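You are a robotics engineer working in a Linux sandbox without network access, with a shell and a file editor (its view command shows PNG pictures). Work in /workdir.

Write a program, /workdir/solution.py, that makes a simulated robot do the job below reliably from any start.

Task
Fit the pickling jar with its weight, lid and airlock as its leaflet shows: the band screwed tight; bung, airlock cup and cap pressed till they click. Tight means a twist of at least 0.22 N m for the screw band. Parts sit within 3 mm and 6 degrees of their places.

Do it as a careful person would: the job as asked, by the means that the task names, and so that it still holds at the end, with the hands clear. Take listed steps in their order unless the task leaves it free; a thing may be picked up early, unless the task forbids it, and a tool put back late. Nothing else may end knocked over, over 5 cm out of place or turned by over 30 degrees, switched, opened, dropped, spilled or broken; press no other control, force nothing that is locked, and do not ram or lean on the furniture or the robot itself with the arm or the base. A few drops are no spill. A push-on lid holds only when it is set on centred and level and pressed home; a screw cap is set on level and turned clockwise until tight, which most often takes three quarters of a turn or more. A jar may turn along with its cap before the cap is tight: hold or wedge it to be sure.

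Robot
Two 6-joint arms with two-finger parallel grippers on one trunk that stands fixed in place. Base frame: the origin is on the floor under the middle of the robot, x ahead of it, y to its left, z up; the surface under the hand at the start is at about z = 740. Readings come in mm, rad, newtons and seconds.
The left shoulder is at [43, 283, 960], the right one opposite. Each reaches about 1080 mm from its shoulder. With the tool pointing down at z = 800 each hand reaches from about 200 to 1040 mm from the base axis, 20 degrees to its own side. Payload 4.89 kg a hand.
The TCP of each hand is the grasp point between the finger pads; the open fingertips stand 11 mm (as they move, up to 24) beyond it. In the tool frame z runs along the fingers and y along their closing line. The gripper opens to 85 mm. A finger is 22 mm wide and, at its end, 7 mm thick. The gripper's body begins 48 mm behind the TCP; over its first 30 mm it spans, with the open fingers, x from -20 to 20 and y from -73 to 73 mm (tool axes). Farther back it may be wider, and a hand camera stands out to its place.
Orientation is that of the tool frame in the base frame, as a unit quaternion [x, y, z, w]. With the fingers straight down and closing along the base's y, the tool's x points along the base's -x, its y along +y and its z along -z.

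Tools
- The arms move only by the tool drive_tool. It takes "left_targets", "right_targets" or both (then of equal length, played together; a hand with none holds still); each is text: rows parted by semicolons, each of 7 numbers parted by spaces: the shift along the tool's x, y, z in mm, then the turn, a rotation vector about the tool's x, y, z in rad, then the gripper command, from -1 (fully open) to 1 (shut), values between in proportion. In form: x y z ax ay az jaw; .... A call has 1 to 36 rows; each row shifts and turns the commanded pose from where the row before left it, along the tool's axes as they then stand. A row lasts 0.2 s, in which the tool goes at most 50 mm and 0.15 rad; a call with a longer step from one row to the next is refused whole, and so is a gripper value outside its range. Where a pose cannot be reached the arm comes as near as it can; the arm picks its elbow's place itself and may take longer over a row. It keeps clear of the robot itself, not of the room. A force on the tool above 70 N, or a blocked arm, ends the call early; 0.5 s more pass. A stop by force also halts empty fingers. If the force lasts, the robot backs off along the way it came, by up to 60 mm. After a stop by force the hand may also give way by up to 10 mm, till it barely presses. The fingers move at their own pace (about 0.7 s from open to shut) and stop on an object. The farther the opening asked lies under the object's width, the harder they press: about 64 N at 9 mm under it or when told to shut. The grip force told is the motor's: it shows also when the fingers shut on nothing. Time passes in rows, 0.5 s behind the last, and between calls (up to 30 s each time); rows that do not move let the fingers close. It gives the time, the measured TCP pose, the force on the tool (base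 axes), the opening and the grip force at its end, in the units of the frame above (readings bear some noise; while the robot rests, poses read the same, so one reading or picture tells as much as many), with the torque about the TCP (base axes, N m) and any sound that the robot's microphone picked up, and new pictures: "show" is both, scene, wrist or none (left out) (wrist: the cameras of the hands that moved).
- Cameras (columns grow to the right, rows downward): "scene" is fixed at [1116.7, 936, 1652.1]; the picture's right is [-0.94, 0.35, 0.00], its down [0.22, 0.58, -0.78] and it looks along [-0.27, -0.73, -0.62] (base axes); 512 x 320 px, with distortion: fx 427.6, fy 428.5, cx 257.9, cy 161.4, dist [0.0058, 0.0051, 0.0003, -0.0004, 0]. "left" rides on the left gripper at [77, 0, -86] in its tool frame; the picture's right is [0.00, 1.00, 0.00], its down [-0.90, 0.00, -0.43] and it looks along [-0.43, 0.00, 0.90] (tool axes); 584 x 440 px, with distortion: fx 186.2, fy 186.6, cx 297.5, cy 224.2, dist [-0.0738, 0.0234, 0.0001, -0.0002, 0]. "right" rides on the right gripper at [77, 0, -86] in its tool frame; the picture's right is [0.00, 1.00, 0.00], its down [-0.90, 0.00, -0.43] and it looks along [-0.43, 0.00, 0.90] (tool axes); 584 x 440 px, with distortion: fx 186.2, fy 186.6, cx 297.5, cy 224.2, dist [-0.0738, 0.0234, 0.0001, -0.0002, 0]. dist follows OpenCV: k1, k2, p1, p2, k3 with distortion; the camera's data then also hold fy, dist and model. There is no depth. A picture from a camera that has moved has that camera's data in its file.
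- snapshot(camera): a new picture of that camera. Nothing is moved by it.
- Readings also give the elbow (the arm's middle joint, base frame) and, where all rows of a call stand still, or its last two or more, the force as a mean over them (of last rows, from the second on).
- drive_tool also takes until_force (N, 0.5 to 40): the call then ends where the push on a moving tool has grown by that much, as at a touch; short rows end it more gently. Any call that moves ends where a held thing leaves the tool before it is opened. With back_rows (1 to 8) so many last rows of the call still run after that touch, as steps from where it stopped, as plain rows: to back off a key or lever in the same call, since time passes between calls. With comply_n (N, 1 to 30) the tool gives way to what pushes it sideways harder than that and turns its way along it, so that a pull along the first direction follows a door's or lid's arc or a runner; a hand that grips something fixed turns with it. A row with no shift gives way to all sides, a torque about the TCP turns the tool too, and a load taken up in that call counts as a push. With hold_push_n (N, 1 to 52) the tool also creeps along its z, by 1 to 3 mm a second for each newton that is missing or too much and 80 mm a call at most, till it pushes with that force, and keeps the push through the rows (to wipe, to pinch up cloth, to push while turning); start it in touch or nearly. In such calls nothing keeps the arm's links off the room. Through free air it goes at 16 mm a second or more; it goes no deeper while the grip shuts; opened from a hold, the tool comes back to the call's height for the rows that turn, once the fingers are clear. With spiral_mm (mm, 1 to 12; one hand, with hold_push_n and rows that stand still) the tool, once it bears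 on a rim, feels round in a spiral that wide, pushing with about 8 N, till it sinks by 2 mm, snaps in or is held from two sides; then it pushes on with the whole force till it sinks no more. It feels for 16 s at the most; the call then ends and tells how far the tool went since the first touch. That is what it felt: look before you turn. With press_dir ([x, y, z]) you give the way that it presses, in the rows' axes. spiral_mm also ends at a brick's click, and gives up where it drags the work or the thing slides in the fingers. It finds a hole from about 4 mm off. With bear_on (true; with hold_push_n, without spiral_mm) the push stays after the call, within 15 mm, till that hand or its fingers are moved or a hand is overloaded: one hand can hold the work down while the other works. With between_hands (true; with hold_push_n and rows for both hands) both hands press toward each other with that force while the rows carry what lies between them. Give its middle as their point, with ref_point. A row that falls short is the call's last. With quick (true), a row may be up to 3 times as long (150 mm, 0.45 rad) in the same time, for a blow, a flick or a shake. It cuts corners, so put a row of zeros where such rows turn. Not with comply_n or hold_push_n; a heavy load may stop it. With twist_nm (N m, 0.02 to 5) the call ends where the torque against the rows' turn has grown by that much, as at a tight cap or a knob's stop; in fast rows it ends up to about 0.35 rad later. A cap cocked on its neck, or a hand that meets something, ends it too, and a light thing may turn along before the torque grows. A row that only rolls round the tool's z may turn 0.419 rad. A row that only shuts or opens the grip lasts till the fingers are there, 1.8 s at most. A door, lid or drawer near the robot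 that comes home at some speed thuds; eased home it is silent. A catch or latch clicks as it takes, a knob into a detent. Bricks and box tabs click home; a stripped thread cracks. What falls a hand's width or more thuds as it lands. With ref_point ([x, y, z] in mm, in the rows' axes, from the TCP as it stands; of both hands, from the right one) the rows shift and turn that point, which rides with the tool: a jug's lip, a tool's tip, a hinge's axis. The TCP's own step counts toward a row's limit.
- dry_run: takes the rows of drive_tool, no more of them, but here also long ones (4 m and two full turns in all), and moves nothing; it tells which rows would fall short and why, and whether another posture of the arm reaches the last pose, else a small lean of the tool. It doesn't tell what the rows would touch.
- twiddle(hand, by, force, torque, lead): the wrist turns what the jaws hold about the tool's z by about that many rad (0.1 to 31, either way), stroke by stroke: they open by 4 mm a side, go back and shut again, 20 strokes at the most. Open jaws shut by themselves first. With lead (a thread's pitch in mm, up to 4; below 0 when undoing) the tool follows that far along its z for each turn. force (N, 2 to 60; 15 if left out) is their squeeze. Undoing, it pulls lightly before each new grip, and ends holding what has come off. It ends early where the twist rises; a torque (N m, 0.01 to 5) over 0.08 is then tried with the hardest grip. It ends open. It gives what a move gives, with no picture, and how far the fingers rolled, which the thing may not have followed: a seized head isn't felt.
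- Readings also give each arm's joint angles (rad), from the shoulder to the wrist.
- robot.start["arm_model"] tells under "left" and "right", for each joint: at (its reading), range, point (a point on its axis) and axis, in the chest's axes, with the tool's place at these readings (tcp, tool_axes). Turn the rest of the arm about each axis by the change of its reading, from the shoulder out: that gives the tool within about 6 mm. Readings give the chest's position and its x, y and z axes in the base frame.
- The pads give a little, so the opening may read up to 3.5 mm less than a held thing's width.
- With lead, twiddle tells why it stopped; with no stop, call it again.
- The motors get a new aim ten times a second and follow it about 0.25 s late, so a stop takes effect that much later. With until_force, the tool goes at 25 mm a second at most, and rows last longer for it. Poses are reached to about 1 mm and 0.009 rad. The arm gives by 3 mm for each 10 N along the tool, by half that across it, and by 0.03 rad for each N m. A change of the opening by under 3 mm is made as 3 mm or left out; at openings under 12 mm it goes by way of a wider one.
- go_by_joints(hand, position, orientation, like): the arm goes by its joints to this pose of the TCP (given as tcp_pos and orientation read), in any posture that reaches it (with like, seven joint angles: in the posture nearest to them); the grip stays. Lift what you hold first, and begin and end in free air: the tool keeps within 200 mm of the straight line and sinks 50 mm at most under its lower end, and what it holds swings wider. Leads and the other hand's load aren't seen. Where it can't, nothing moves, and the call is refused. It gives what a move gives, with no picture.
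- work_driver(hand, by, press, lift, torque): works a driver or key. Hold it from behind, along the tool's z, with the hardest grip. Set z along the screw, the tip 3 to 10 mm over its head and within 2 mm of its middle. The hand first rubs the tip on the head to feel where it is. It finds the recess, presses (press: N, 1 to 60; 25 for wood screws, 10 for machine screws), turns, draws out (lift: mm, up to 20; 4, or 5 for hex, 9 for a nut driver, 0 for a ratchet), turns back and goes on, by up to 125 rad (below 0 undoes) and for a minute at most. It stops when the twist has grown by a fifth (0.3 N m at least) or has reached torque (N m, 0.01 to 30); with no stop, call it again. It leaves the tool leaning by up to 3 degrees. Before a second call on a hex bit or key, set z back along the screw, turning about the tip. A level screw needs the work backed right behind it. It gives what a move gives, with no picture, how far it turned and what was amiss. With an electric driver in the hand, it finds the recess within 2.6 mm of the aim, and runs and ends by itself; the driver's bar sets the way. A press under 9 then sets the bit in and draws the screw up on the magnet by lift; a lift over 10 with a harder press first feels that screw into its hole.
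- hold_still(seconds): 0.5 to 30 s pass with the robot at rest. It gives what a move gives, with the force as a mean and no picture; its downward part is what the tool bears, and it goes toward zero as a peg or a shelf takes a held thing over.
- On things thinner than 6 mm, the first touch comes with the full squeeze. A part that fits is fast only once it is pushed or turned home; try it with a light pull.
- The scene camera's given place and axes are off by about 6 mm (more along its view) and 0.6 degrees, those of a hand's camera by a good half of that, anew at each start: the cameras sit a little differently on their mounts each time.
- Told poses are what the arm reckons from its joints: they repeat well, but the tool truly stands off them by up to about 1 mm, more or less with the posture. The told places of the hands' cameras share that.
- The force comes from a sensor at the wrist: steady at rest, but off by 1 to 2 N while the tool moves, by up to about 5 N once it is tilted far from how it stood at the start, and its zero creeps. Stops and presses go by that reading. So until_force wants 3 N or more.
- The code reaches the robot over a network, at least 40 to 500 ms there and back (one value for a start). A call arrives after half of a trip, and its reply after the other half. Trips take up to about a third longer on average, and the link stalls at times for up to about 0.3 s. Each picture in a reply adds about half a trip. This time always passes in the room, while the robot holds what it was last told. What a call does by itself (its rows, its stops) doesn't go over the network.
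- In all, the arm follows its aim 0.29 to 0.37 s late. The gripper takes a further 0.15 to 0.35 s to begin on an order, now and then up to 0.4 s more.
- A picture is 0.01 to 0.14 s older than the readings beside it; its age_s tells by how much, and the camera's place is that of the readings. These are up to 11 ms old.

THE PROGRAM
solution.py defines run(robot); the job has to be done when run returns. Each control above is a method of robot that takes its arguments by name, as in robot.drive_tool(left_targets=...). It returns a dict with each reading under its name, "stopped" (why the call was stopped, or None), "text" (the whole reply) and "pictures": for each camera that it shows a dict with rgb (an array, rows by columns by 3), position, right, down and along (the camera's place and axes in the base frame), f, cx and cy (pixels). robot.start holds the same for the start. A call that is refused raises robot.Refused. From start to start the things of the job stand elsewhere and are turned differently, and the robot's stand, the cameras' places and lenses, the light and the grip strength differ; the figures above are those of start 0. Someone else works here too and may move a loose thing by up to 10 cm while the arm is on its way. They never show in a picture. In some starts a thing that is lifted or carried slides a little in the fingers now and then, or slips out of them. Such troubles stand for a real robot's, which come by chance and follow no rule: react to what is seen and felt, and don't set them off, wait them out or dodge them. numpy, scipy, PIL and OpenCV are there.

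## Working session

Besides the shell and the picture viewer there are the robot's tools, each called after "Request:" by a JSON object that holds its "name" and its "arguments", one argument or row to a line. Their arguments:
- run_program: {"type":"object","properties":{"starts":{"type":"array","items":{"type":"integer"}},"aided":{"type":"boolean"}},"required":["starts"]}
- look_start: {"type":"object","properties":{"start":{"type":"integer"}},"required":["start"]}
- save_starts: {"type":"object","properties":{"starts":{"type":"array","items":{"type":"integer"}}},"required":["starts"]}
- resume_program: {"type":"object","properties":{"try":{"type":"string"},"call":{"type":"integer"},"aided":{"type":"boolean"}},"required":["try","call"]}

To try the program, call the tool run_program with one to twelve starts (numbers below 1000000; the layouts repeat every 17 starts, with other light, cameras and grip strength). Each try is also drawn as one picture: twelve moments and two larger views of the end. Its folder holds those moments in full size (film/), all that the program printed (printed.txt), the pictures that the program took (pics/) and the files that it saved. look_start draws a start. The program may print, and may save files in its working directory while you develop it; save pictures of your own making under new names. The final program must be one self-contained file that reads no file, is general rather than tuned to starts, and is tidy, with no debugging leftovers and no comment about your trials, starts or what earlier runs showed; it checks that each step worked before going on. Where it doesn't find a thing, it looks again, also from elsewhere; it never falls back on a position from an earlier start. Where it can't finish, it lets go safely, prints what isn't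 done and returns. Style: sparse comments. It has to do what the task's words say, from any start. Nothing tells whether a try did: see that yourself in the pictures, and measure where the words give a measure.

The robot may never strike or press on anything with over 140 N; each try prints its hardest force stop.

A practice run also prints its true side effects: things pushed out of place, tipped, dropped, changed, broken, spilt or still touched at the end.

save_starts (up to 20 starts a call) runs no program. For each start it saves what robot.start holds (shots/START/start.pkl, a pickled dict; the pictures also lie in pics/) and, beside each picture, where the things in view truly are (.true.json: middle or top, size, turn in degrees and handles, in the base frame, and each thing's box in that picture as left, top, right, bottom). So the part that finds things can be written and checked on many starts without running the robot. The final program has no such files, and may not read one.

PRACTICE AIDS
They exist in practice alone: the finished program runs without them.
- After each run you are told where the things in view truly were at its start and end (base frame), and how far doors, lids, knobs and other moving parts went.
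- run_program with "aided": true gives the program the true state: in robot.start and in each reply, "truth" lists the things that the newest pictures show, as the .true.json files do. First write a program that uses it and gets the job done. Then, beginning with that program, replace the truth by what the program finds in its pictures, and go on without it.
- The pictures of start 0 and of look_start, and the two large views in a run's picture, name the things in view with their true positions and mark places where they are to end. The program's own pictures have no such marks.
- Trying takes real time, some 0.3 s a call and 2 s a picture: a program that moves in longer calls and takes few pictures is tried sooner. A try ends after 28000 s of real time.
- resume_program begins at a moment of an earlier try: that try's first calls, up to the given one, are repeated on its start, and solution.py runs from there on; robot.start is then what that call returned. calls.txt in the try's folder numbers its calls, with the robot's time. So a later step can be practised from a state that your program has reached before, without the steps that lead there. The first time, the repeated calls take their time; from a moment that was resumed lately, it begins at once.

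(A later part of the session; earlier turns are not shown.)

```bash
cd /workdir; cat src/f_hand.py; cat dev/t_mem.py dev/t_scatter.py dev/aid2.py
```

```text
class Hand:
    """One arm with its gripper and camera."""

    MARGIN = 18

    def __init__(self, job, side):
        self.job, self.side = job, side
        self.sign = 1 if side == "left" else -1
        self.arm = Arm(side, job.reading["arm_model"][side], job.reading["chest position"])
        self.opening = FULL_OPENING
        self.load = self.grip = self.hold = self.sight = self.other = None
        self.mount = np.eye(4)
        self.tare()

    def read(self, name):
        return np.array(self.job.reading[f"{self.side}_{name}"], float)

    @property
    def pose(self):
        return frame(self.read("tcp_pos"), Rotation.from_quat(self.read("orientation")).as_matrix())

    @property
    def joints(self):
        return np.delete(self.read("joint angles"), 2)

    @property
    def force(self):
        return self.read("wrist_force") - self.zero[0]

    @property
    def torque(self):
        return self.read("torque") - self.zero[1]

    def tare(self):
        self.zero = self.read("wrist_force"), self.read("torque")

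    def trim_camera(self, error):
        """Corrects the camera's place along the fingers, after it has shown a resting part that much too high."""
        self.mount = shifted(self.mount, error * CAMERA[2, :3])

    def look(self, at_load=False):
        picture = self.job.robot.snapshot(camera=self.side)["pictures"][self.side]
        load = [carry(self.hold, self.load.skin())] if self.load and not at_load else []
        return View(picture, self.mount, self.pose, gripper_hulls(self.read("grip_width")) + load)

    def send(self, rows, **options):
        """Plays the rows and tells whether they were stopped."""
        jaw = np.clip(1 - (self.opening + 0.5) / 43, -1, 1)
        for first in range(0, len(rows), 36):
            text = ";".join(" ".join(f"{v:.5f}" for v in (*row, jaw)) for row in rows[first:first + 36])
            reply = self.job.reading = self.job.robot.drive_tool(**{f"{self.side}_targets": text}, **options)
            self.job.heard += str(reply.get("heard", ""))
            if self.load and "held thing" in (reply["stopped"] or ""):
                part, self.load = self.load, None
                part.pose = self.pose @ self.hold
                raise Lost(f"the {part.name} left the fingers")
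            if reply["stopped"]:
                return True
        return False

    def follow(self, poses, pace=40, **options):
        """Goes through the poses in straight lines, at most pace mm a row."""
        rows, here = [], self.pose
        for pose in poses:
            shift, turn = pose[:3, 3] - here[:3, 3], rotation_vector(here[:3, :3].T @ pose[:3, :3])
            count = int(max(norm(shift) / pace, norm(turn) / 0.145)) + 1
            shift, turn = shift @ here[:3, :3] / count, turn / count
            rows += [(*(shift @ rotation(turn * i)), *turn) for i in range(count)]
            here = pose
        return self.send(rows, **options)

    def move(self, *poses, pace=40):
        stopped = self.follow(poses, pace)
        if stopped or norm(self.pose[:3, 3] - poses[-1][:3, 3]) > 12:
            raise Trouble(f"the {self.side} arm was held up")

    def shift(self, by, pace=40, **options):
        return self.follow([shifted(self.pose, by)], pace, **options)

    def settle(self, pose, pace=40):
        """Goes to the pose and trims what is left of the error."""
        for _ in range(4):
            self.move(pose, pace=pace)
            if norm((self.pose - pose)[:2, 3]) < 0.4:
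                break

    def bear(self, force):
        """Moves up or down until the hand presses with that force."""
        floor = self.pose[2, 3] - 4
        for _ in range(5):
            missing = force - self.force[2]
            if abs(missing) < 1.5 + force / 10 or (missing > 0 and self.pose[2, 3] < floor):
                break
            self.shift(-0.48 * missing * UP, 3)

    def set_opening(self, opening):
        self.opening = min(opening, FULL_OPENING)
        self.send([np.zeros(6)])

    def close_on(self, grip):
        """Shuts the fingers and tells whether they found the width that they should."""
        self.grip = grip
        self.set_opening(grip.width - 10)
        return self.opening + 1.2 < self.read("grip_width") < grip.width + 2.5

    def balls(self, poses, opening, points=()):
        """Centres and radii of balls that cover the arm, the gripper and points in the tool frame."""
        balls = np.vstack([gripper_balls(opening), np.pad(np.reshape(points, (-1, 3)), ((0, 0), (0, 1)))])
        centres = np.einsum("...ij,nj->...ni", poses[..., :3, :3], balls[:, :3]) + poses[..., None, :3, 3]
        links, link_radii = self.arm.link_balls(self.arm.joints(poses)[0])
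        return np.concatenate([centres, links], -2), np.concatenate([balls[:, 3], link_radii + 6])

    def room(self, poses, alone=False):
        """The clearance of arm and load at each pose; alone, the other arm does not count."""
        centres, radii = self.balls(poses, self.opening, carry(self.hold, self.load.skin()) if self.load else ())
        distance = self.job.table.distance(centres, self.load or self.other.load)
        distance = np.minimum(distance, centres[..., 2] - TABLE - 15)
        return ((distance if alone else np.minimum(distance, self.other.distance(centres))) - radii).min(-1)

    def lowest(self, poses):
        """The height of the lowest point of fingers and load at each pose."""
        centres, radii = self.balls(poses, self.opening, carry(self.hold, self.load.skin()) if self.load else ())
        return (centres[..., 2] - radii).min(-1)

    def can_stand(self, poses):
        return self.arm.joints(poses)[1] & (self.room(poses) > 14)

    def strain(self, q):
        """A cost for joint angles far from the present ones or near the wrist's dead point."""
        return norm(q - self.joints, axis=-1) + 20 * np.maximum(abs(q[..., 4] - np.pi / 2) - 0.8, 0)

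    def distance(self, points):
        """How far each point is from this arm, with a wide berth."""
        body = carry(self.pose, [(0, 0, z) for z in range(-270, 1, 45)] + [CAMERA[:3, 3]])
        centres = np.vstack([self.arm.link_balls(self.joints)[0], body])
        return cKDTree(centres).query(points, distance_upper_bound=200)[0] - 85

    def waypoints(self, pose):
        """Reachable joint angles at and over a pose."""
        inward = unit((self.arm.base - pose[:3, 3]) * [1, 1, 0])
        shifts = [np.zeros(3), -40 * pose[:3, 2], -90 * pose[:3, 2] + 40 * UP]
        shifts += [up * UP + back * inward for up in (35, 80, 140, 210, 290) for back in (0, up / 2)]
        q, reachable = self.arm.joints(np.array([shifted(pose, s) for s in shifts]))
        return [q[0]] + list(q[1:][reachable[1:]])

    def route(self, goal):
        """The shortest clear way to the goal over a few waypoints, as poses."""
        first, last = self.waypoints(self.pose), self.waypoints(goal)
        high = self.arm.joints(np.array([frame((x, self.sign * 280, 1130), DOWN) for x in (600, 780)]))[0]
        nodes = np.array(first + last + list(high))
        places = self.arm.poses(nodes)[:, :3, 3]
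        a, b = 0, len(first)
        ends = np.clip(self.room(np.array([self.pose, goal])), -3, 8) - 2

        def length(i, j):
            return max(norm(places[i] - places[j]), 260 * abs(nodes[i] - nodes[j]).max())

        def stretch(i, j, step):
            return self.arm.poses(np.linspace(nodes[i], nodes[j], int(length(i, j) / step) + 2))

        @cache
        def clear(i, j):
            poses = stretch(i, j, 12)
            wanted = [end + 0.15 * norm(poses[:, :3, 3] - places[k], axis=1) for end, k in zip(ends, (a, b))]
            return (self.room(poses) >= np.minimum(np.min(wanted, 0), self.MARGIN)).all()

        ways = [list(dict.fromkeys([a, i, *via, j, b])) for i in range(b) for j in range(b, b + len(last))
                for via in ([], [len(nodes) - 2], [len(nodes) - 1])]
        for way in sorted(ways, key=lambda way: sum(length(*pair) + 5 for pair in pairwise(way))):
            if all(clear(*pair) for pair in pairwise(way)):
                return [pose for pair in pairwise(way) for pose in stretch(*pair, 33)][1:]
        raise Trouble(f"no clear way for the {self.side} arm")

    def travel(self, goal):
        self.move(*self.route(goal), pace=48)

    def park(self):
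        rest = frame((520, self.sign * 520, 1090), DOWN)
        if norm(self.pose - rest) > 10:
            self.travel(rest)
import resource,tracemalloc
def peak(): return resource.getrusage(resource.RUSAGE_SELF).ru_maxrss//1024
exec(open('/workdir/dev/t_scatter.py').read().split("if __name__")[0])
print('import',rss(),peak())
L=load(sys.argv[1])[:22]; S=[e for e in L if e['tag'] in('high','survey')]; base=rss(); print('loaded',base,peak())
tracemalloc.start()
def step(n,f):
    tracemalloc.reset_peak(); t=time.time(); r=f(); c,p=tracemalloc.get_traced_memory(); print('%-14s now %d peak %d | rss %d max %d  %.0fs'%(n,c>>20,p>>20,rss(),peak(),time.time()-t)); return r
tb=step('table',Table); H=[view(e) for e in S if e['tag']=='high']; step('leaflet',lambda: tb.find_leaflet(H))
for side in('left','right'): step('mount',lambda: find_mount([view(e) for e in S if e['side']==side]))
del H; V=[view(e,[x for x in S if x['side']==e['side']][-1]['mount']) for e in S]
step('leaflet',lambda: tb.find_leaflet(V)); step('trays',lambda: tb.find_trays(V)); o=step('overhead',lambda: tb.overhead(V))
for p in tb.parts: step(p.name,lambda: tb.find(p,p.rests,V,o,[],.36))
step('obstacles',lambda: tb.map_obstacles(V)); step('height',lambda: tb.height_error(V[:10]))
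exec(open('/workdir/dev/dv.py').read())
LOG=[]; _mr=match_resting
def match_resting(part,*a):
    r=_mr(part,*a); LOG.append((part.name,r[0],carry(r[1],UP*part.height/2))); return r
SP={}; _ls=Table.likely_spots
def ls(s,part,*a):
    r=_ls(s,part,*a); SP[part.name]=r; return r
Table.likely_spots=ls
def groups(L):
    G=[]
    for i,e in enumerate(L):
        if e['tag']=='survey':
            if L[i-1]['tag']!='survey': G.append([])
            G[-1].append(e)
    return G
if __name__=='__main__':
  for run in sys.argv[1:]:
    for S in groups(load(run)):
        tb=Table(); T=S[-1]['all']; t=T['pickling leaflet']; tb.leaflet=frame((*t['centre'][:2],TABLE),rotation([0,0,np.radians(t['yaw']-90)])); LOG.clear()
        for p in tb.parts[1:]: p.lifted=True
        t0=time.time(); tb.take_stock([view(e,e['mount']) for e in S]); out=run[-3:]+' %ds'%(time.time()-t0)
        for p in tb.parts:
            t=T[NAMES[p.name]]; c=t['centre']; good=[l[1] for l in LOG if l[0]==p.name and np.linalg.norm(l[2]-c)<8]; bad=[l[1] for l in LOG if l[0]==p.name and np.linalg.norm(l[2]-c)>=8]
            err=-1 if p.pose is None else np.linalg.norm(p.middle-c)
            d=[norm((s-c)[:2]) for s,m in SP[p.name]]; k=int(np.argmin(d))
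            if not 0<=err<5 or SP[p.name][k][1]>.45: out+=' |%s(%d) %.0f/%.0f err %.0f t%.0f spot#%d d%.0f m%.2f'%(p.name,t['tilt'],100*max(good+[0]),100*max(bad+[0]),err,-1 if p.pose is None else np.degrees(p.tilt),k,d[k],SP[p.name][k][1])
        print(out,flush=True)
import pickle,sys,contextlib,time
NAMES={'jar':'pickling jar','follower':'pickle follower','weight':'stone weight','lid':'pickling lid','band':'screw band','bung':'rubber bung','cup':'airlock cup','bell':'airlock bell','cap':'airlock cap'}
class Capped(BaseException): pass
class Spy:
    CALLS,SECS=1250,2300
    def __init__(s,robot):
        s.r=robot; s.start=robot.start; s.Refused=robot.Refused; s.n=0; s.truth={}; s.log=[]; s.job=None; s.t=0; s.up(robot.start)
        s.keep(robot.start['pictures']['scene'],None,'scene',robot.start)
    def up(s,r):
        for t in r.get('truth') or []: s.truth[t['name']]=t
    def chain(s):
        f=sys._getframe(2); c=[]; part=None
        while f and f.f_code.co_name not in('run','real_run'):
            n=f.f_code.co_name
            if n not in('send','follow','attempt','fit','look','w'): c.append(n)
            if part is None and hasattr(f.f_locals.get('part'),'name') and n!='send': part=f.f_locals['part'].name
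            f=f.f_back
        return c,part
    def count(s):
        s.n+=1
        if s.n>s.CALLS or s.t>s.SECS: raise Capped()
    def drive_tool(s,**k):
        s.count(); r=s.r.drive_tool(**k); s.t=r['time_s']; side='left' if 'left_targets' in k else 'right'; c,p=s.chain(); A=np.array
        print('  c%d %.1f %s %s'%(s.n,s.t,side[0],'<'.join(c[:3])),A(r[side+'_tcp_pos']),'F',A(r[side+'_wrist_force']),'T%.2f'%r[side+'_torque'][2],'w%.1f/%.0f'%(r[side+'_grip_width'],r[side+'_grip_force']),'q%.2f'%r[side+'_joint angles'][6],(r['stopped'] or '')[:40],r.get('heard') or '')
        return r
    def keep(s,p,side,tag,r):
        e=dict(tag=tag,side=side,pic={k:v for k,v in p.items() if k!='rgb'},png=cv2.imencode('.png',p['rgb'])[1],truth=r.get('truth'),all=dict(s.truth),t=s.t,call=s.n)
        if side:
            h=s.job.hands[side=='right']; e.update(pose=h.pose,width=float(h.read('grip_width')),load=h.load and h.load.name,hold=None if h.hold is None else h.hold.copy(),mount=h.mount,poses={q.name:q.pose for q in s.job.table.parts+s.job.table.sockets})
        s.log.append(e)
    def snapshot(s,camera):
        s.count(); r=s.r.snapshot(camera=camera); s.up(r); c,p=s.chain()
        tag={'locate_leaflet':'high','grasp':'approach','pick':'held','check_hold':'over'}.get(c[0],c[0])+(' '+p if p and c[0]!='survey' else '')
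        s.keep(r['pictures'][camera],camera,tag,r); t=s.truth.get(NAMES.get(p))
        print('P%d c%d %.1f %s %s'%(len(s.log)-1,s.n,s.t,camera[0],tag),(t['centre'],t['tilt'],t['foot_top_z']) if t and c[0]!='survey' else '',r.get('heard') or '')
        return r
def err(spy,part,pose):
    t=spy.truth.get(NAMES.get(part.name)); m=carry(pose,UP*part.height/2); tilt=np.degrees(angle_between(pose[:3,2],UP))
    return '%s tilt %.0f'%(m.round(1),tilt)+(' ERR %s %.0f'%((m-t['centre']).round(1),tilt-t['tilt']) if t else '')
real_run=run
def run(robot):
    np.set_printoptions(suppress=True,precision=1,linewidth=200)
    spy=Spy(robot); G=globals(); keep={}
    def wrap(o,n,after):
        f=keep[o if o is not G else None,n]=G[n] if o is G else getattr(o,n)
        def w(*a,**k):
            r=f(*a,**k); after(r,*a); return r
        G.__setitem__(n,w) if o is G else setattr(o,n,w)
    caller=lambda: sys._getframe(3).f_code.co_name
    wrap(Job,'__init__',lambda r,job,_: setattr(spy,'job',job))
    for n in('match_level','match_resting'): wrap(G,n,lambda r,part,*a: caller()!='find' and print('   M',caller(),part.name,'%.2f'%r[0],err(spy,part,r[1])))
    wrap(G,'match_held',lambda r,part,hold,a,v: print('   held %.2f %.2f'%r,err(spy,part,v.tool@shifted(hold,r[0]*UP))))
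    wrap(Job,'inspect',lambda r,job,hand,part,axes: print('   insp',len(r),part.name,err(spy,part,part.pose),'mz %.1f'%(CAMERA[2,:3]@hand.mount[:3,3])))
    wrap(G,'find_mount',lambda r,v: print('   mount',r[:3,3],rotation_vector(r[:3,:3])*1000))
    wrap(Table,'take_stock',lambda r,t,v: [print('   stock',p.name,None if p.pose is None else err(spy,p,p.pose)) for p in t.parts])
    wrap(Job,'fit',lambda r,job,part: print('FITTED',part.name,spy.t))
    end='END'
    with open('log.txt','w') as f, contextlib.redirect_stdout(f):
        try: real_run(spy)
        except Capped: end='CAPPED'
        except Exception:
            import traceback; end=traceback.format_exc()
        print(end)
    for (o,n),f in keep.items(): G.__setitem__(n,f) if o is None else setattr(o,n,f)
    pickle.dump(spy.log,open('log.pkl','wb'))
    print(' | '.join(l.strip()[14:] if l.startswith('Try') else l.strip() for l in open('log.txt') if l.startswith(('Trying','Stopped','The jar')))[:500],end[-300:],spy.n)
```

```bash
cd /workdir; cat src/g_job.py
```

```text
class Job:
    """The steps of the leaflet."""

    TIGHT, PITCH = 0.36, 4
    BACK = frame(-130 * UP)
    STANDING = (0, -10, 10, -20, 20, -30, 30, -40)
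    LYING = (-45, -60, -75, -90, 90, 75, 60, 45)
    NUDGES = [0.65 * k ** 0.5 * np.array([np.cos(2.4 * k), np.sin(2.4 * k)]) for k in range(18)]
    STATIONS = [(800, 260, 960, yaw, 0) for yaw in (2.2, 1.1, 0, -1.1, -2.2)]
    STATIONS += [(780, 120, 970, 0, -0.2), (900, 160, 950, 0, 0.35), (780, 410, 950, 0, 0)]

    def __init__(self, robot):
        self.robot, self.reading, self.heard = robot, robot.start, ""
        self.table = Table()
        self.jar, *self.parts = self.table.parts
        self.follower, self.weight, self.lid, self.band, self.bung, self.cup, self.bell, self.cap = self.parts
        self.base = dict(zip(self.parts, [self.jar] * 3 + [self.lid] * 2 + [self.bung] + [self.cup] * 2))
        self.hands = left, right = Hand(self, "left"), Hand(self, "right")
        left.other, right.other = right, left
        self.surveys, self.reached, self.shunned = 0, np.eye(4), []

    def locate_leaflet(self):
        """The leaflet is the one tall thing in the arms' way; it is looked for from above."""
        views = {hand: [] for hand in self.hands}
        for y in (330, 250):
            for hand in self.hands:
                hand.move(shifted(hand.pose, UP * max(1080 - hand.pose[2, 3], 0)))
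                for x, z, lean in ((720, 1090, -0.15), (860, 1080, 0.15)):
                    hand.move(frame((x, hand.sign * y, z), tool_axes(0, lean)))
                    views[hand].append(hand.look())
            self.table.find_leaflet(sum(views.values(), [View(self.robot.start["pictures"]["scene"])]))
            if self.table.leaflet is not None:
                return views
        raise Trouble("the leaflet is not in sight")

    def survey(self):
        """Looks over the whole table, each time from other places; the first time it also calibrates the cameras."""
        first = self.table.leaflet is None
        views = self.locate_leaflet() if first else {hand: [] for hand in self.hands}
        top = max(part.seat + part.height for part in self.parts[:len(self.table.stack)])
        shift = np.array([(0, 0, 0), (-45, 50, 0), (20, -45, 0)][self.surveys % 3]) + max(top - 920, 0) * UP
        self.surveys += 1
        for hand in self.hands:
            hand.other.park()
            hand.set_opening(FULL_OPENING)
            for *place, yaw, lean in self.STATIONS:
                pose = frame((place + shift) * [1, hand.sign, 1], tool_axes(hand.sign * yaw, lean))
                if hand.can_stand(pose):
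                    hand.travel(pose)
                    views[hand].append(hand.look())
            if first:
                hand.mount = find_mount(views[hand])
                views[hand] = [View(view.picture, hand.mount, view.tool, view.bodies) for view in views[hand]]
        if first:
            self.table.find_leaflet(sum(views.values(), []))
        self.table.take_stock(sum(views.values(), []))
        if first:
            for hand in self.hands:
                hand.trim_camera(self.table.height_error(views[hand]))

    def inspect(self, hand, part, axes):
        """Measures a part from two sides, if possible with the tool's axes as given; returns the views."""
        hand.other.park()
        views = []
        for side in (-1, 1):
            rays = [(side * u, v, 1) for u, v in ((0.3, -0.35), (0.6, -0.1), (0, -0.5), (0.75, 0.15), (0.6, -0.6))]
            spots = [carry(CAMERA, distance * unit(ray)) for distance in (135, 160, 190, 240) for ray in rays]
            turns = [axes] + [tool_axes(yaw, lean) for lean in (0, -0.4, 0.4) for yaw in (0, 1.6, -1.6, 2.7, -2.7)]
            poses = np.array([frame(part.top - turn @ spot, turn) for turn in turns for spot in spots])
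            clear = hand.can_stand(poses) & (hand.lowest(poses) > part.top[2] + 5)
            eyes = (poses @ CAMERA)[:, :3, 3]
            for view in views:
                clear &= unit(eyes - part.top) @ unit(view.pose[:3, 3] - part.top) < np.cos(0.35)
            shows_end = part.deep and part.lifted and side * unit(eyes - part.middle) @ part.pose[:3, 2] > 0.55
            if clear.any():
                hand.travel(poses[np.argmax(clear * (1 + 2 * self.table.past_jar(part.middle, eyes) + shows_end))])
                views.append(hand.look())
        seen = self.table.measure(part, views) if views else None
        if seen is None:
            raise Lost(f"the {part.name} is not where it was")
        if len(views) > 1 and not part.clear:
            hand.trim_camera(0.5 * carry(seen - part.pose, UP * part.centre)[2])
        return views

    def look_at(self, part):
        self.inspect(min(self.hands, key=lambda hand: norm(hand.arm.base - part.top)), part, DOWN)

    def offset(self, part):
        """How far the part is from the jar's axis."""
        return norm((part.middle - self.jar.top)[:2])

    def is_on(self, part):
        """Whether the part has found its way onto the jar, fastened or not."""
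        level = part.tilt < (0.35 if part is self.bung else 0.12)
        return level and self.offset(part) < 6 and part.pose[2, 3] < part.entered + 2.5

    def options(self, hand, part, at, hold, opening):
        """Tool poses all round a part that rests at a pose, and what each costs."""
        poses = at @ np.array([turned(k * np.pi / 18) for k in range(36)]) @ inv(hold)
        rise = max(part.entry + 22 - at[2, 3], 30) if at[2, 3] > TABLE + 80 else 45
        path = np.array([shifted(poses, share * rise * UP) for share in (0, 0.4, 1)])
        centres, radii = hand.balls(path, opening)
        room = (self.table.distance(centres, part) - radii).min(-1)
        floor = min(carry(at, part.skin())[:, 2].min(), TRAY_FLOOR)
        height = (centres[0, ..., 2] - np.where(radii > 10, radii + 24, radii)).min(-1) - floor
        (q, *_), reachable = hand.arm.joints(path)
        lean = np.arccos(np.clip(-poses[:, 2, 2], -1, 1))
        cost = 2 * np.maximum(10 - room.min(0), 0) + 0.5 * np.maximum(25 - room[-1], 0)
        cost += 10 * lean * (1 + lean) + 6 * np.maximum(-poses[:, 2, 0], 0) + 25 * abs(poses[:, 2, 1]) + hand.strain(q)
        cost += sum(12 * (norm((poses - failed) * [1, 1, 1, 0.02], axis=(1, 2)) < 0.9) for failed in self.shunned)
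        return poses, np.where(reachable.all(0) & (room.min(0) > 0) & (height > 1), cost, np.inf)

    def choose(self, part, at, grip, leans, hands, then=None):
        """The best cost, hand and tool pose for a part at that pose; the hold must also suit the pose then."""
        best = np.inf, None, None
        for hand in hands:
            for hold in map(grip.hold, leans):
                poses, cost = self.options(hand, part, at, hold, grip.opening)
                if then is not None and cost.min() < best[0]:
                    cost = cost + self.options(hand, part, then, hold, grip.width + 5)[1].min()
                if cost.min() < best[0]:
                    best = cost.min(), hand, poses[cost.argmin()]
        return best

    def reach_for(self, part, grip, leans, opening, then=None):
        """Brings the best hand over the part; returns it and its pose at the part."""
        _, hand, pose = self.choose(part, part.pose, grip, leans, self.hands, then)
        if hand:
            hand.set_opening(opening)
            views = self.inspect(hand, part, pose[:3, :3])
            if self.is_on(part):
                part.pose = frame(part.middle - UP * part.height / 2)
            elif part.top[2] < TABLE + 80:
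                self.table.find_sockets(part, views)
            _, hand, pose = self.choose(part, part.pose, grip, leans, [hand], then)
        if not hand:
            raise Cramped(f"no hand can get at the {part.name}")
        self.reached = pose
        hand.travel(shifted(pose, 30 * UP if pose[2, 3] > TABLE + 80 else 45 * UP))
        return hand, pose

    def grasp(self, part, grip, leans, then=None):
        """Closes a hand on the part and returns that hand."""
        hand, pose = self.reach_for(part, grip, leans, grip.opening, then)
        above = carry(part.pose, part.skin())[:, 2].max() - carry(part.pose, UP * grip.height)[2] + grip.inset + 4
        for gap, pace in ((above, 10), (0, 2.5)):
            if hand.follow([shifted(pose, gap * UP)], pace, until_force=4):
                tips = [(0, s * (hand.opening / 2 + 4), fingertip(hand.opening) - 2) for s in (-1, 1)]
                self.table.bumps.extend(carry(pose, tips))
                raise Trouble(f"the fingers met something at the {part.name}")
            if gap and not self.table.confirm(part, hand.look()):
                raise Trouble(f"the {part.name} has been moved")
        hand.settle(pose)
        hand.tare()
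        if not hand.close_on(grip):
            raise Trouble(f"the fingers missed the {part.name}")
        hand.hold = inv(hand.pose) @ part.pose
        hand.hold[1, 3] = 0
        return hand

    def pick(self, part, grip, leans, then=None):
        """Lifts the part in a hold that suits its next pose; returns the hand."""
        hand = self.grasp(part, grip, leans, then)
        part.pose, hand.sight = hand.pose @ hand.hold, hand.look()
        if not self.table.confirm(part, hand.sight):
            raise Trouble(f"the {part.name} sits badly in the fingers")
        hand.load, part.lifted = part, True
        hand.move(shifted(hand.pose, 45 * UP), pace=15)
        return hand

    def check_hold(self, hand):
        """Notes and returns how far the load has slid along the fingers."""
        part, view = hand.load, hand.look(at_load=True)
        slide, score = match_held(part, hand.hold, hand.sight, view)
        if part.clear and score < 0.42:
            return 0  # it hardly shows against some backgrounds, so touch has to tell
        if score < 0.33:
            raise Trouble(f"the {part.name} has shifted in the fingers")
        if slide:
            hand.hold, hand.sight = shifted(hand.hold, slide * UP), view
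        return slide

    def release(self, hand, part):
        """Opens only a little at first, so that the fingers guide the part as it settles."""
        hand.load, part.pose = None, hand.pose @ hand.hold
        for play in (2.2, hand.grip.slack):
            hand.set_opening(hand.grip.width + play)
        hand.move(shifted(hand.pose, UP * (part.height - hand.grip.height + 28)), pace=12)

    def set_down(self, hand, *goals):
        """Lowers the load until it rests, at the handiest of those poses."""
        poses, costs = zip(*[self.options(hand, hand.load, goal, hand.hold, hand.grip.opening) for goal in goals])
        pose = np.concatenate(poses)[np.argmin(costs)]
        hand.travel(shifted(pose, 45 * UP))
        hand.move(shifted(pose, 14 * UP), pace=10)
        hand.shift(-24 * UP, 1.5, until_force=3.5)
        self.release(hand, hand.load)

    def leans(self, pose):
        return self.STANDING if pose[2, 2] > 0.8 else self.LYING

    def meeting(self, giver, hold):
        """Poses over the table at which one hand offers its load and the other takes it in that hold."""
        taker = giver.other
        mine, theirs = gripper_balls(giver.grip.opening), gripper_balls(taker.opening)
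        links = [giver.hold @ turned(k * np.pi / 36) @ inv(hold) for k in range(72)]
        radii = mine[:, 3:] + theirs[:, 3]
        gaps = np.array([(cdist(mine[:, :3], carry(link, theirs[:, :3])) - radii).min() for link in links])
        links = np.array(links)[gaps == ndimage.maximum_filter(gaps, 45, mode="wrap")]
        turns = [tool_axes(-giver.sign * (1.57 + yaw), 1.1 + lean) @ rotation(roll * UP)
                 for yaw, lean, roll in lattice((3, 3, 8), (0.3, 0.15, 0.37))]
        offers = np.array([frame((x, 0, z), turn) for turn in turns for x in (680, 780) for z in (1050, 1150)])
        pairs = np.stack([np.repeat(offers, len(links), 0), (offers[:, None] @ links).reshape(-1, 4, 4)], 1)
        cost = 0
        for hand, poses in zip((giver, taker), pairs.swapaxes(0, 1)):
            (q, q_back), reachable = hand.arm.joints(np.array([poses, poses @ self.BACK]))
            facing = hand.sign * poses[:, 1, 2] < -0.3
            cost = cost + np.where(reachable.all(0) & facing, hand.strain(q) + 10 * abs(q - q_back).max(1), np.inf)
        for offer, take in pairs[np.argsort(cost)[:np.isfinite(cost).sum()]]:
            if all(hand.room(np.array([pose, pose @ self.BACK]), alone=True).min() > 20
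                   for hand, pose in ((giver, offer), (taker, take))):
                return offer, take
        raise Trouble("the hands cannot meet")

    def pass_over(self, giver, grip, lean=-30):
        """Passes the load to the other hand, which is returned."""
        part, taker = giver.load, giver.other
        taker.set_opening(grip.width + 20)
        offer, take = self.meeting(giver, grip.hold(lean))
        giver.travel(offer)
        taker.travel(take @ self.BACK)
        take = shifted(take, self.check_hold(giver) * offer[:3, 2])
        taker.move(take @ frame(-25 * UP), pace=20)
        taken = not taker.follow([take], 2.5, until_force=5) and taker.close_on(grip)
        if taken:
            taker.load, taker.hold, giver.load = part, inv(taker.pose) @ giver.pose @ giver.hold, None
        idle = giver if taken else taker
        idle.set_opening((giver.grip if taken else grip).width + 14)
        idle.move(idle.pose @ self.BACK, pace=20)
        idle.park()
        if not taken:
            raise Trouble(f"the {taker.side} hand missed the {part.name}")
        return taker

    def stand_up(self, part):
        """Takes a part by its foot, passes it to the other hand and sets it down upright."""
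        hand = self.pass_over(self.pick(part, part.foot_grip, (180, 160, -160, 115, -115, 90, -90)), part.grip)
        goals = [frame(spot) for spot in self.table.bare_spots(part, (760, hand.sign * 150, TABLE))]
        part.pose = goals[0]
        self.set_down(hand, *goals)

    def lay_clear(self, part, seat):
        """Moves a part that can't go straight to the jar to a bare spot, in a pose from which it can."""
        grip, leans, rests = part.grip, self.leans(part.pose), part.rests[:1]
        if part is self.cup:
            grip, leans, rests = part.foot_grip, (-90, 90, -135, 135), part.rests[1::3]

        def cost(goal):
            there = self.choose(part, part.pose, grip, leans, self.hands, goal)[0]
            if np.isinf(there):
                return there
            return there + self.choose(part, goal, part.grip, self.leans(goal), self.hands, seat)[0]

        spots = self.table.bare_spots(part, (part.middle + self.jar.top) / 2)
        goal = min((shifted(rest, spot) for spot in spots for rest in rests), key=cost)
        if part is not self.cup and np.isinf(cost(goal)):
            self.stand_up(part)
        else:
            self.set_down(self.pick(part, grip, leans, goal), goal)

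    def fetch(self, part, seat):
        """Picks the part up; if no hand can, it is looked at closely, and then laid elsewhere."""
        for count in range(4):
            if count == 1:
                self.look_at(part)
            elif count:
                self.lay_clear(part, seat)
            with suppress(Cramped):
                return self.pick(part, part.grip, self.leans(part.pose), seat)
        raise Trouble(f"no hand can take the {part.name} to the jar")

    def set_on(self, part):
        """Picks the part up and lowers it onto what is already fitted."""
        below = self.base[part]
        seat = frame((*below.top[:2], part.entered))
        hand = self.fetch(part, seat)
        poses, cost = self.options(hand, part, seat, hand.hold, part.grip.width + 5)
        axes = poses[cost.argmin(), :3, :3]
        spin = axes @ hand.hold[:3, :3]
        self.inspect(hand, below, axes)

        def over(height, nudge=(0, 0)):
            return frame((*(below.top[:2] + nudge), height), spin) @ inv(hand.hold)

        rubs = part in (self.bung, self.cup, self.cap)
        hand.travel(over(part.entry + 22))
        for nudge in self.NUDGES:
            hand.move(over(part.entry + 12, nudge), pace=10)
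            self.check_hold(hand)
            hand.settle(over(part.entry + 4, nudge), pace=10)
            hand.shift(UP * (part.seat - part.entry - 7), 1.5, until_force=8.5 if rubs else 3.5)
            if (hand.pose @ hand.hold)[2, 3] < part.entered:
                break
        else:
            hand.shift(UP * (part.entry + 22 - (hand.pose @ hand.hold)[2, 3]), 10)
            raise Trouble(f"the {part.name} does not go in")
        self.release(hand, part)
        part.pose = frame((*below.top[:2], part.seat + 2))
        if part is not self.follower:
            self.inspect(hand, part, hand.pose[:3, :3])
            if not self.is_on(part):
                raise Trouble(f"the {part.name} sits askew")

    def centre(self, part):
        """Grips the follower's stem crosswise and circles it, so that the neck nudges the weight to the middle."""
        hand = self.grasp(self.jar, Grip(10, 130, 3.5, 7), (0,))
        hand.set_opening(17)
        pose = hand.pose @ turned(np.copysign(np.pi / 2, -hand.arm.inward * hand.joints[5]))
        pose[:2, 3] = self.jar.top[:2]
        hand.settle(pose)
        hand.set_opening(0)
        hand.move(*[shifted(pose, rotation(k * np.pi / 6 * UP) @ (2.8, 0, 1.5)) for k in range(14)], pace=1.6)
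        hand.settle(shifted(pose, 1.5 * UP), 1.6)
        hand.shift(-3 * UP, 1, until_force=3.5)
        hand.set_opening(17)
        hand.move(shifted(hand.pose, 35 * UP), pace=12)
        self.table.measure(self.jar, self.inspect(hand, part, hand.pose[:3, :3]))
        if self.offset(part) > 2.5:
            raise Trouble(f"the {part.name} is off the middle")

    def click_home(self, hand):
        """Presses down until something clicks, and eases off again."""
        for _ in range(24):
            if "snap" in self.heard or hand.force[2] > 53:
                break
            hand.shift([*np.clip(0.1 * hand.force[:2], -0.4, 0.4), -3], 1.5)
        hand.bear(0)

    def press_top(self, part):
        hand, pose = self.reach_for(part, Grip(0, part.height + 1, 0), (0, -10, 10, -20, 20), 0)
        hand.settle(shifted(pose, 7 * UP), 10)
        hand.tare()
        if not hand.shift(-17 * UP, 1.5, until_force=3.5):
            raise Trouble(f"the fingers missed the {part.name}")
        self.click_home(hand)
        hand.shift(25 * UP, 12)
        self.check_fast(hand, part, "snap" in self.heard)

    def press_held(self, part):
        hand = self.grasp(part, part.grip, (0, -10, 10, -20, 20))
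        self.click_home(hand)
        self.release(hand, part)
        self.check_fast(hand, part, "snap" in self.heard)

    def regrip(self, hand, turn):
        """Lets go of the band, turns the wrist and takes hold again at the proper height."""
        hand.bear(0)
        hand.set_opening(self.band.grip.width + 10)
        hand.shift(UP * (self.band.seat + 2 - (hand.pose @ hand.hold)[2, 3]), 10)
        hand.send([(0, 0, 0, 0, 0, turn / 16)] * (16 if turn else 0))
        hand.tare()
        hand.set_opening(self.band.grip.width - 10)

    def tighten(self, hand):
        """Bears down, so that the jar stays put, and turns in small steps; returns the greatest twist."""
        twist = 0
        for push in (17, 17, 17, 23, 29, 35):
            hand.bear(push)
            hand.send([(0, 0, 0, 0, 0, 0.04), np.zeros(6), np.zeros(6)])
            twist = max(twist, hand.torque[2])
            if twist > self.TIGHT or (push > 17 and twist < 0.13):
                break
        hand.bear(0)
        return twist

    def screw(self, band):
        hand = self.grasp(band, band.grip, (0,))
        twist = 0
        for _ in range(6):
            at = hand.arm.inward * hand.joints[5]
            if at > 2:
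                self.regrip(hand, -2.75 - at)
                at = -2.75
            hand.bear(7)
            if hand.send([(0, 0, 0.09 * self.PITCH / (2 * np.pi), 0, 0, 0.09)] * int((2.55 - at) / 0.09), twist_nm=0.1):
                self.regrip(hand, 0)
                twist = self.tighten(hand)
                if twist > 0.13:
                    break
        hand.bear(0)
        self.release(hand, band)
        self.check_fast(hand, band, twist > 0.28)

    def check_fast(self, hand, part, felt):
        """The click or the twist must have been felt, and the part must be seen level at its height."""
        part.pose = frame((*part.middle[:2], part.seat + 1))
        self.inspect(hand, part, hand.pose[:3, :3])
        if not felt or part.pose[2, 3] > part.seat + 5 or part.tilt > 0.105:
            raise Trouble(f"the {part.name} is not fast")

    def let_go(self):
        """Puts back what is held, opens the fingers and lifts the hands."""
        for hand in self.hands:
            if hand.load:
                self.set_down(hand, hand.load.pose)
            elif hand.pose[2, 3] < 1000:
                if hand.read("grip_force") > 3:
                    hand.set_opening(hand.read("grip_width") + 8)
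                hand.shift(45 * UP, 12)

    def search(self, part):
        """Looks on the jar if the part may have ended there, and else over the whole table."""
        if self.jar.pose is not None and (part.pose is None or self.offset(part) < 40):
            part.pose = frame((*self.jar.top[:2], part.seat + 6))
            with suppress(Lost):
                return self.look_at(part)
        part.pose = None
        self.survey()

    def attempt(self, part):
        if part.pose is None or self.jar.pose is None:
            raise Lost(f"the {part.name if part.pose is None else 'jar'} is not in sight")
        if not self.is_on(part):
            self.set_on(part)
        if part is self.weight or (part is self.follower and self.offset(part) > 1.2):
            self.centre(part)
        elif part is self.band:
            self.screw(part)
        elif part in (self.bung, self.cap):
            self.press_top(part)
        elif part is self.cup:
            self.press_held(part)

    def fit(self, part):
        self.heard, self.shunned, self.table.bumps, lost = "", [], [], False
        for count in range(1, 8):
            try:
                if count > 1:
                    self.let_go()
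                if lost:
                    self.search(part)
                self.attempt(part)
                self.table.stack.append(part)
                return self.table.place(part, part.pose)
            except Trouble as trouble:
                print(f"Trying again: {trouble}.")
                self.shunned.append(self.reached)
                lost = isinstance(trouble, Lost) or count % 3 == 0
        raise Trouble(f"the {part.name} could not be fitted")


def run(robot):
    job = Job(robot)
    try:
        job.survey()
        for part in job.parts:
            job.fit(part)
        print("The jar is fitted.")
    except Exception as trouble:
        missing = ", ".join(part.name for part in job.parts if part not in job.table.stack)
        print(f"Stopped: {trouble}. Not fitted: {missing}.")
        with suppress(Trouble, robot.Refused):
            job.let_go()
    if job.table.leaflet is not None:
        for hand in job.hands:
            with suppress(Trouble, robot.Refused):
                hand.park()
```

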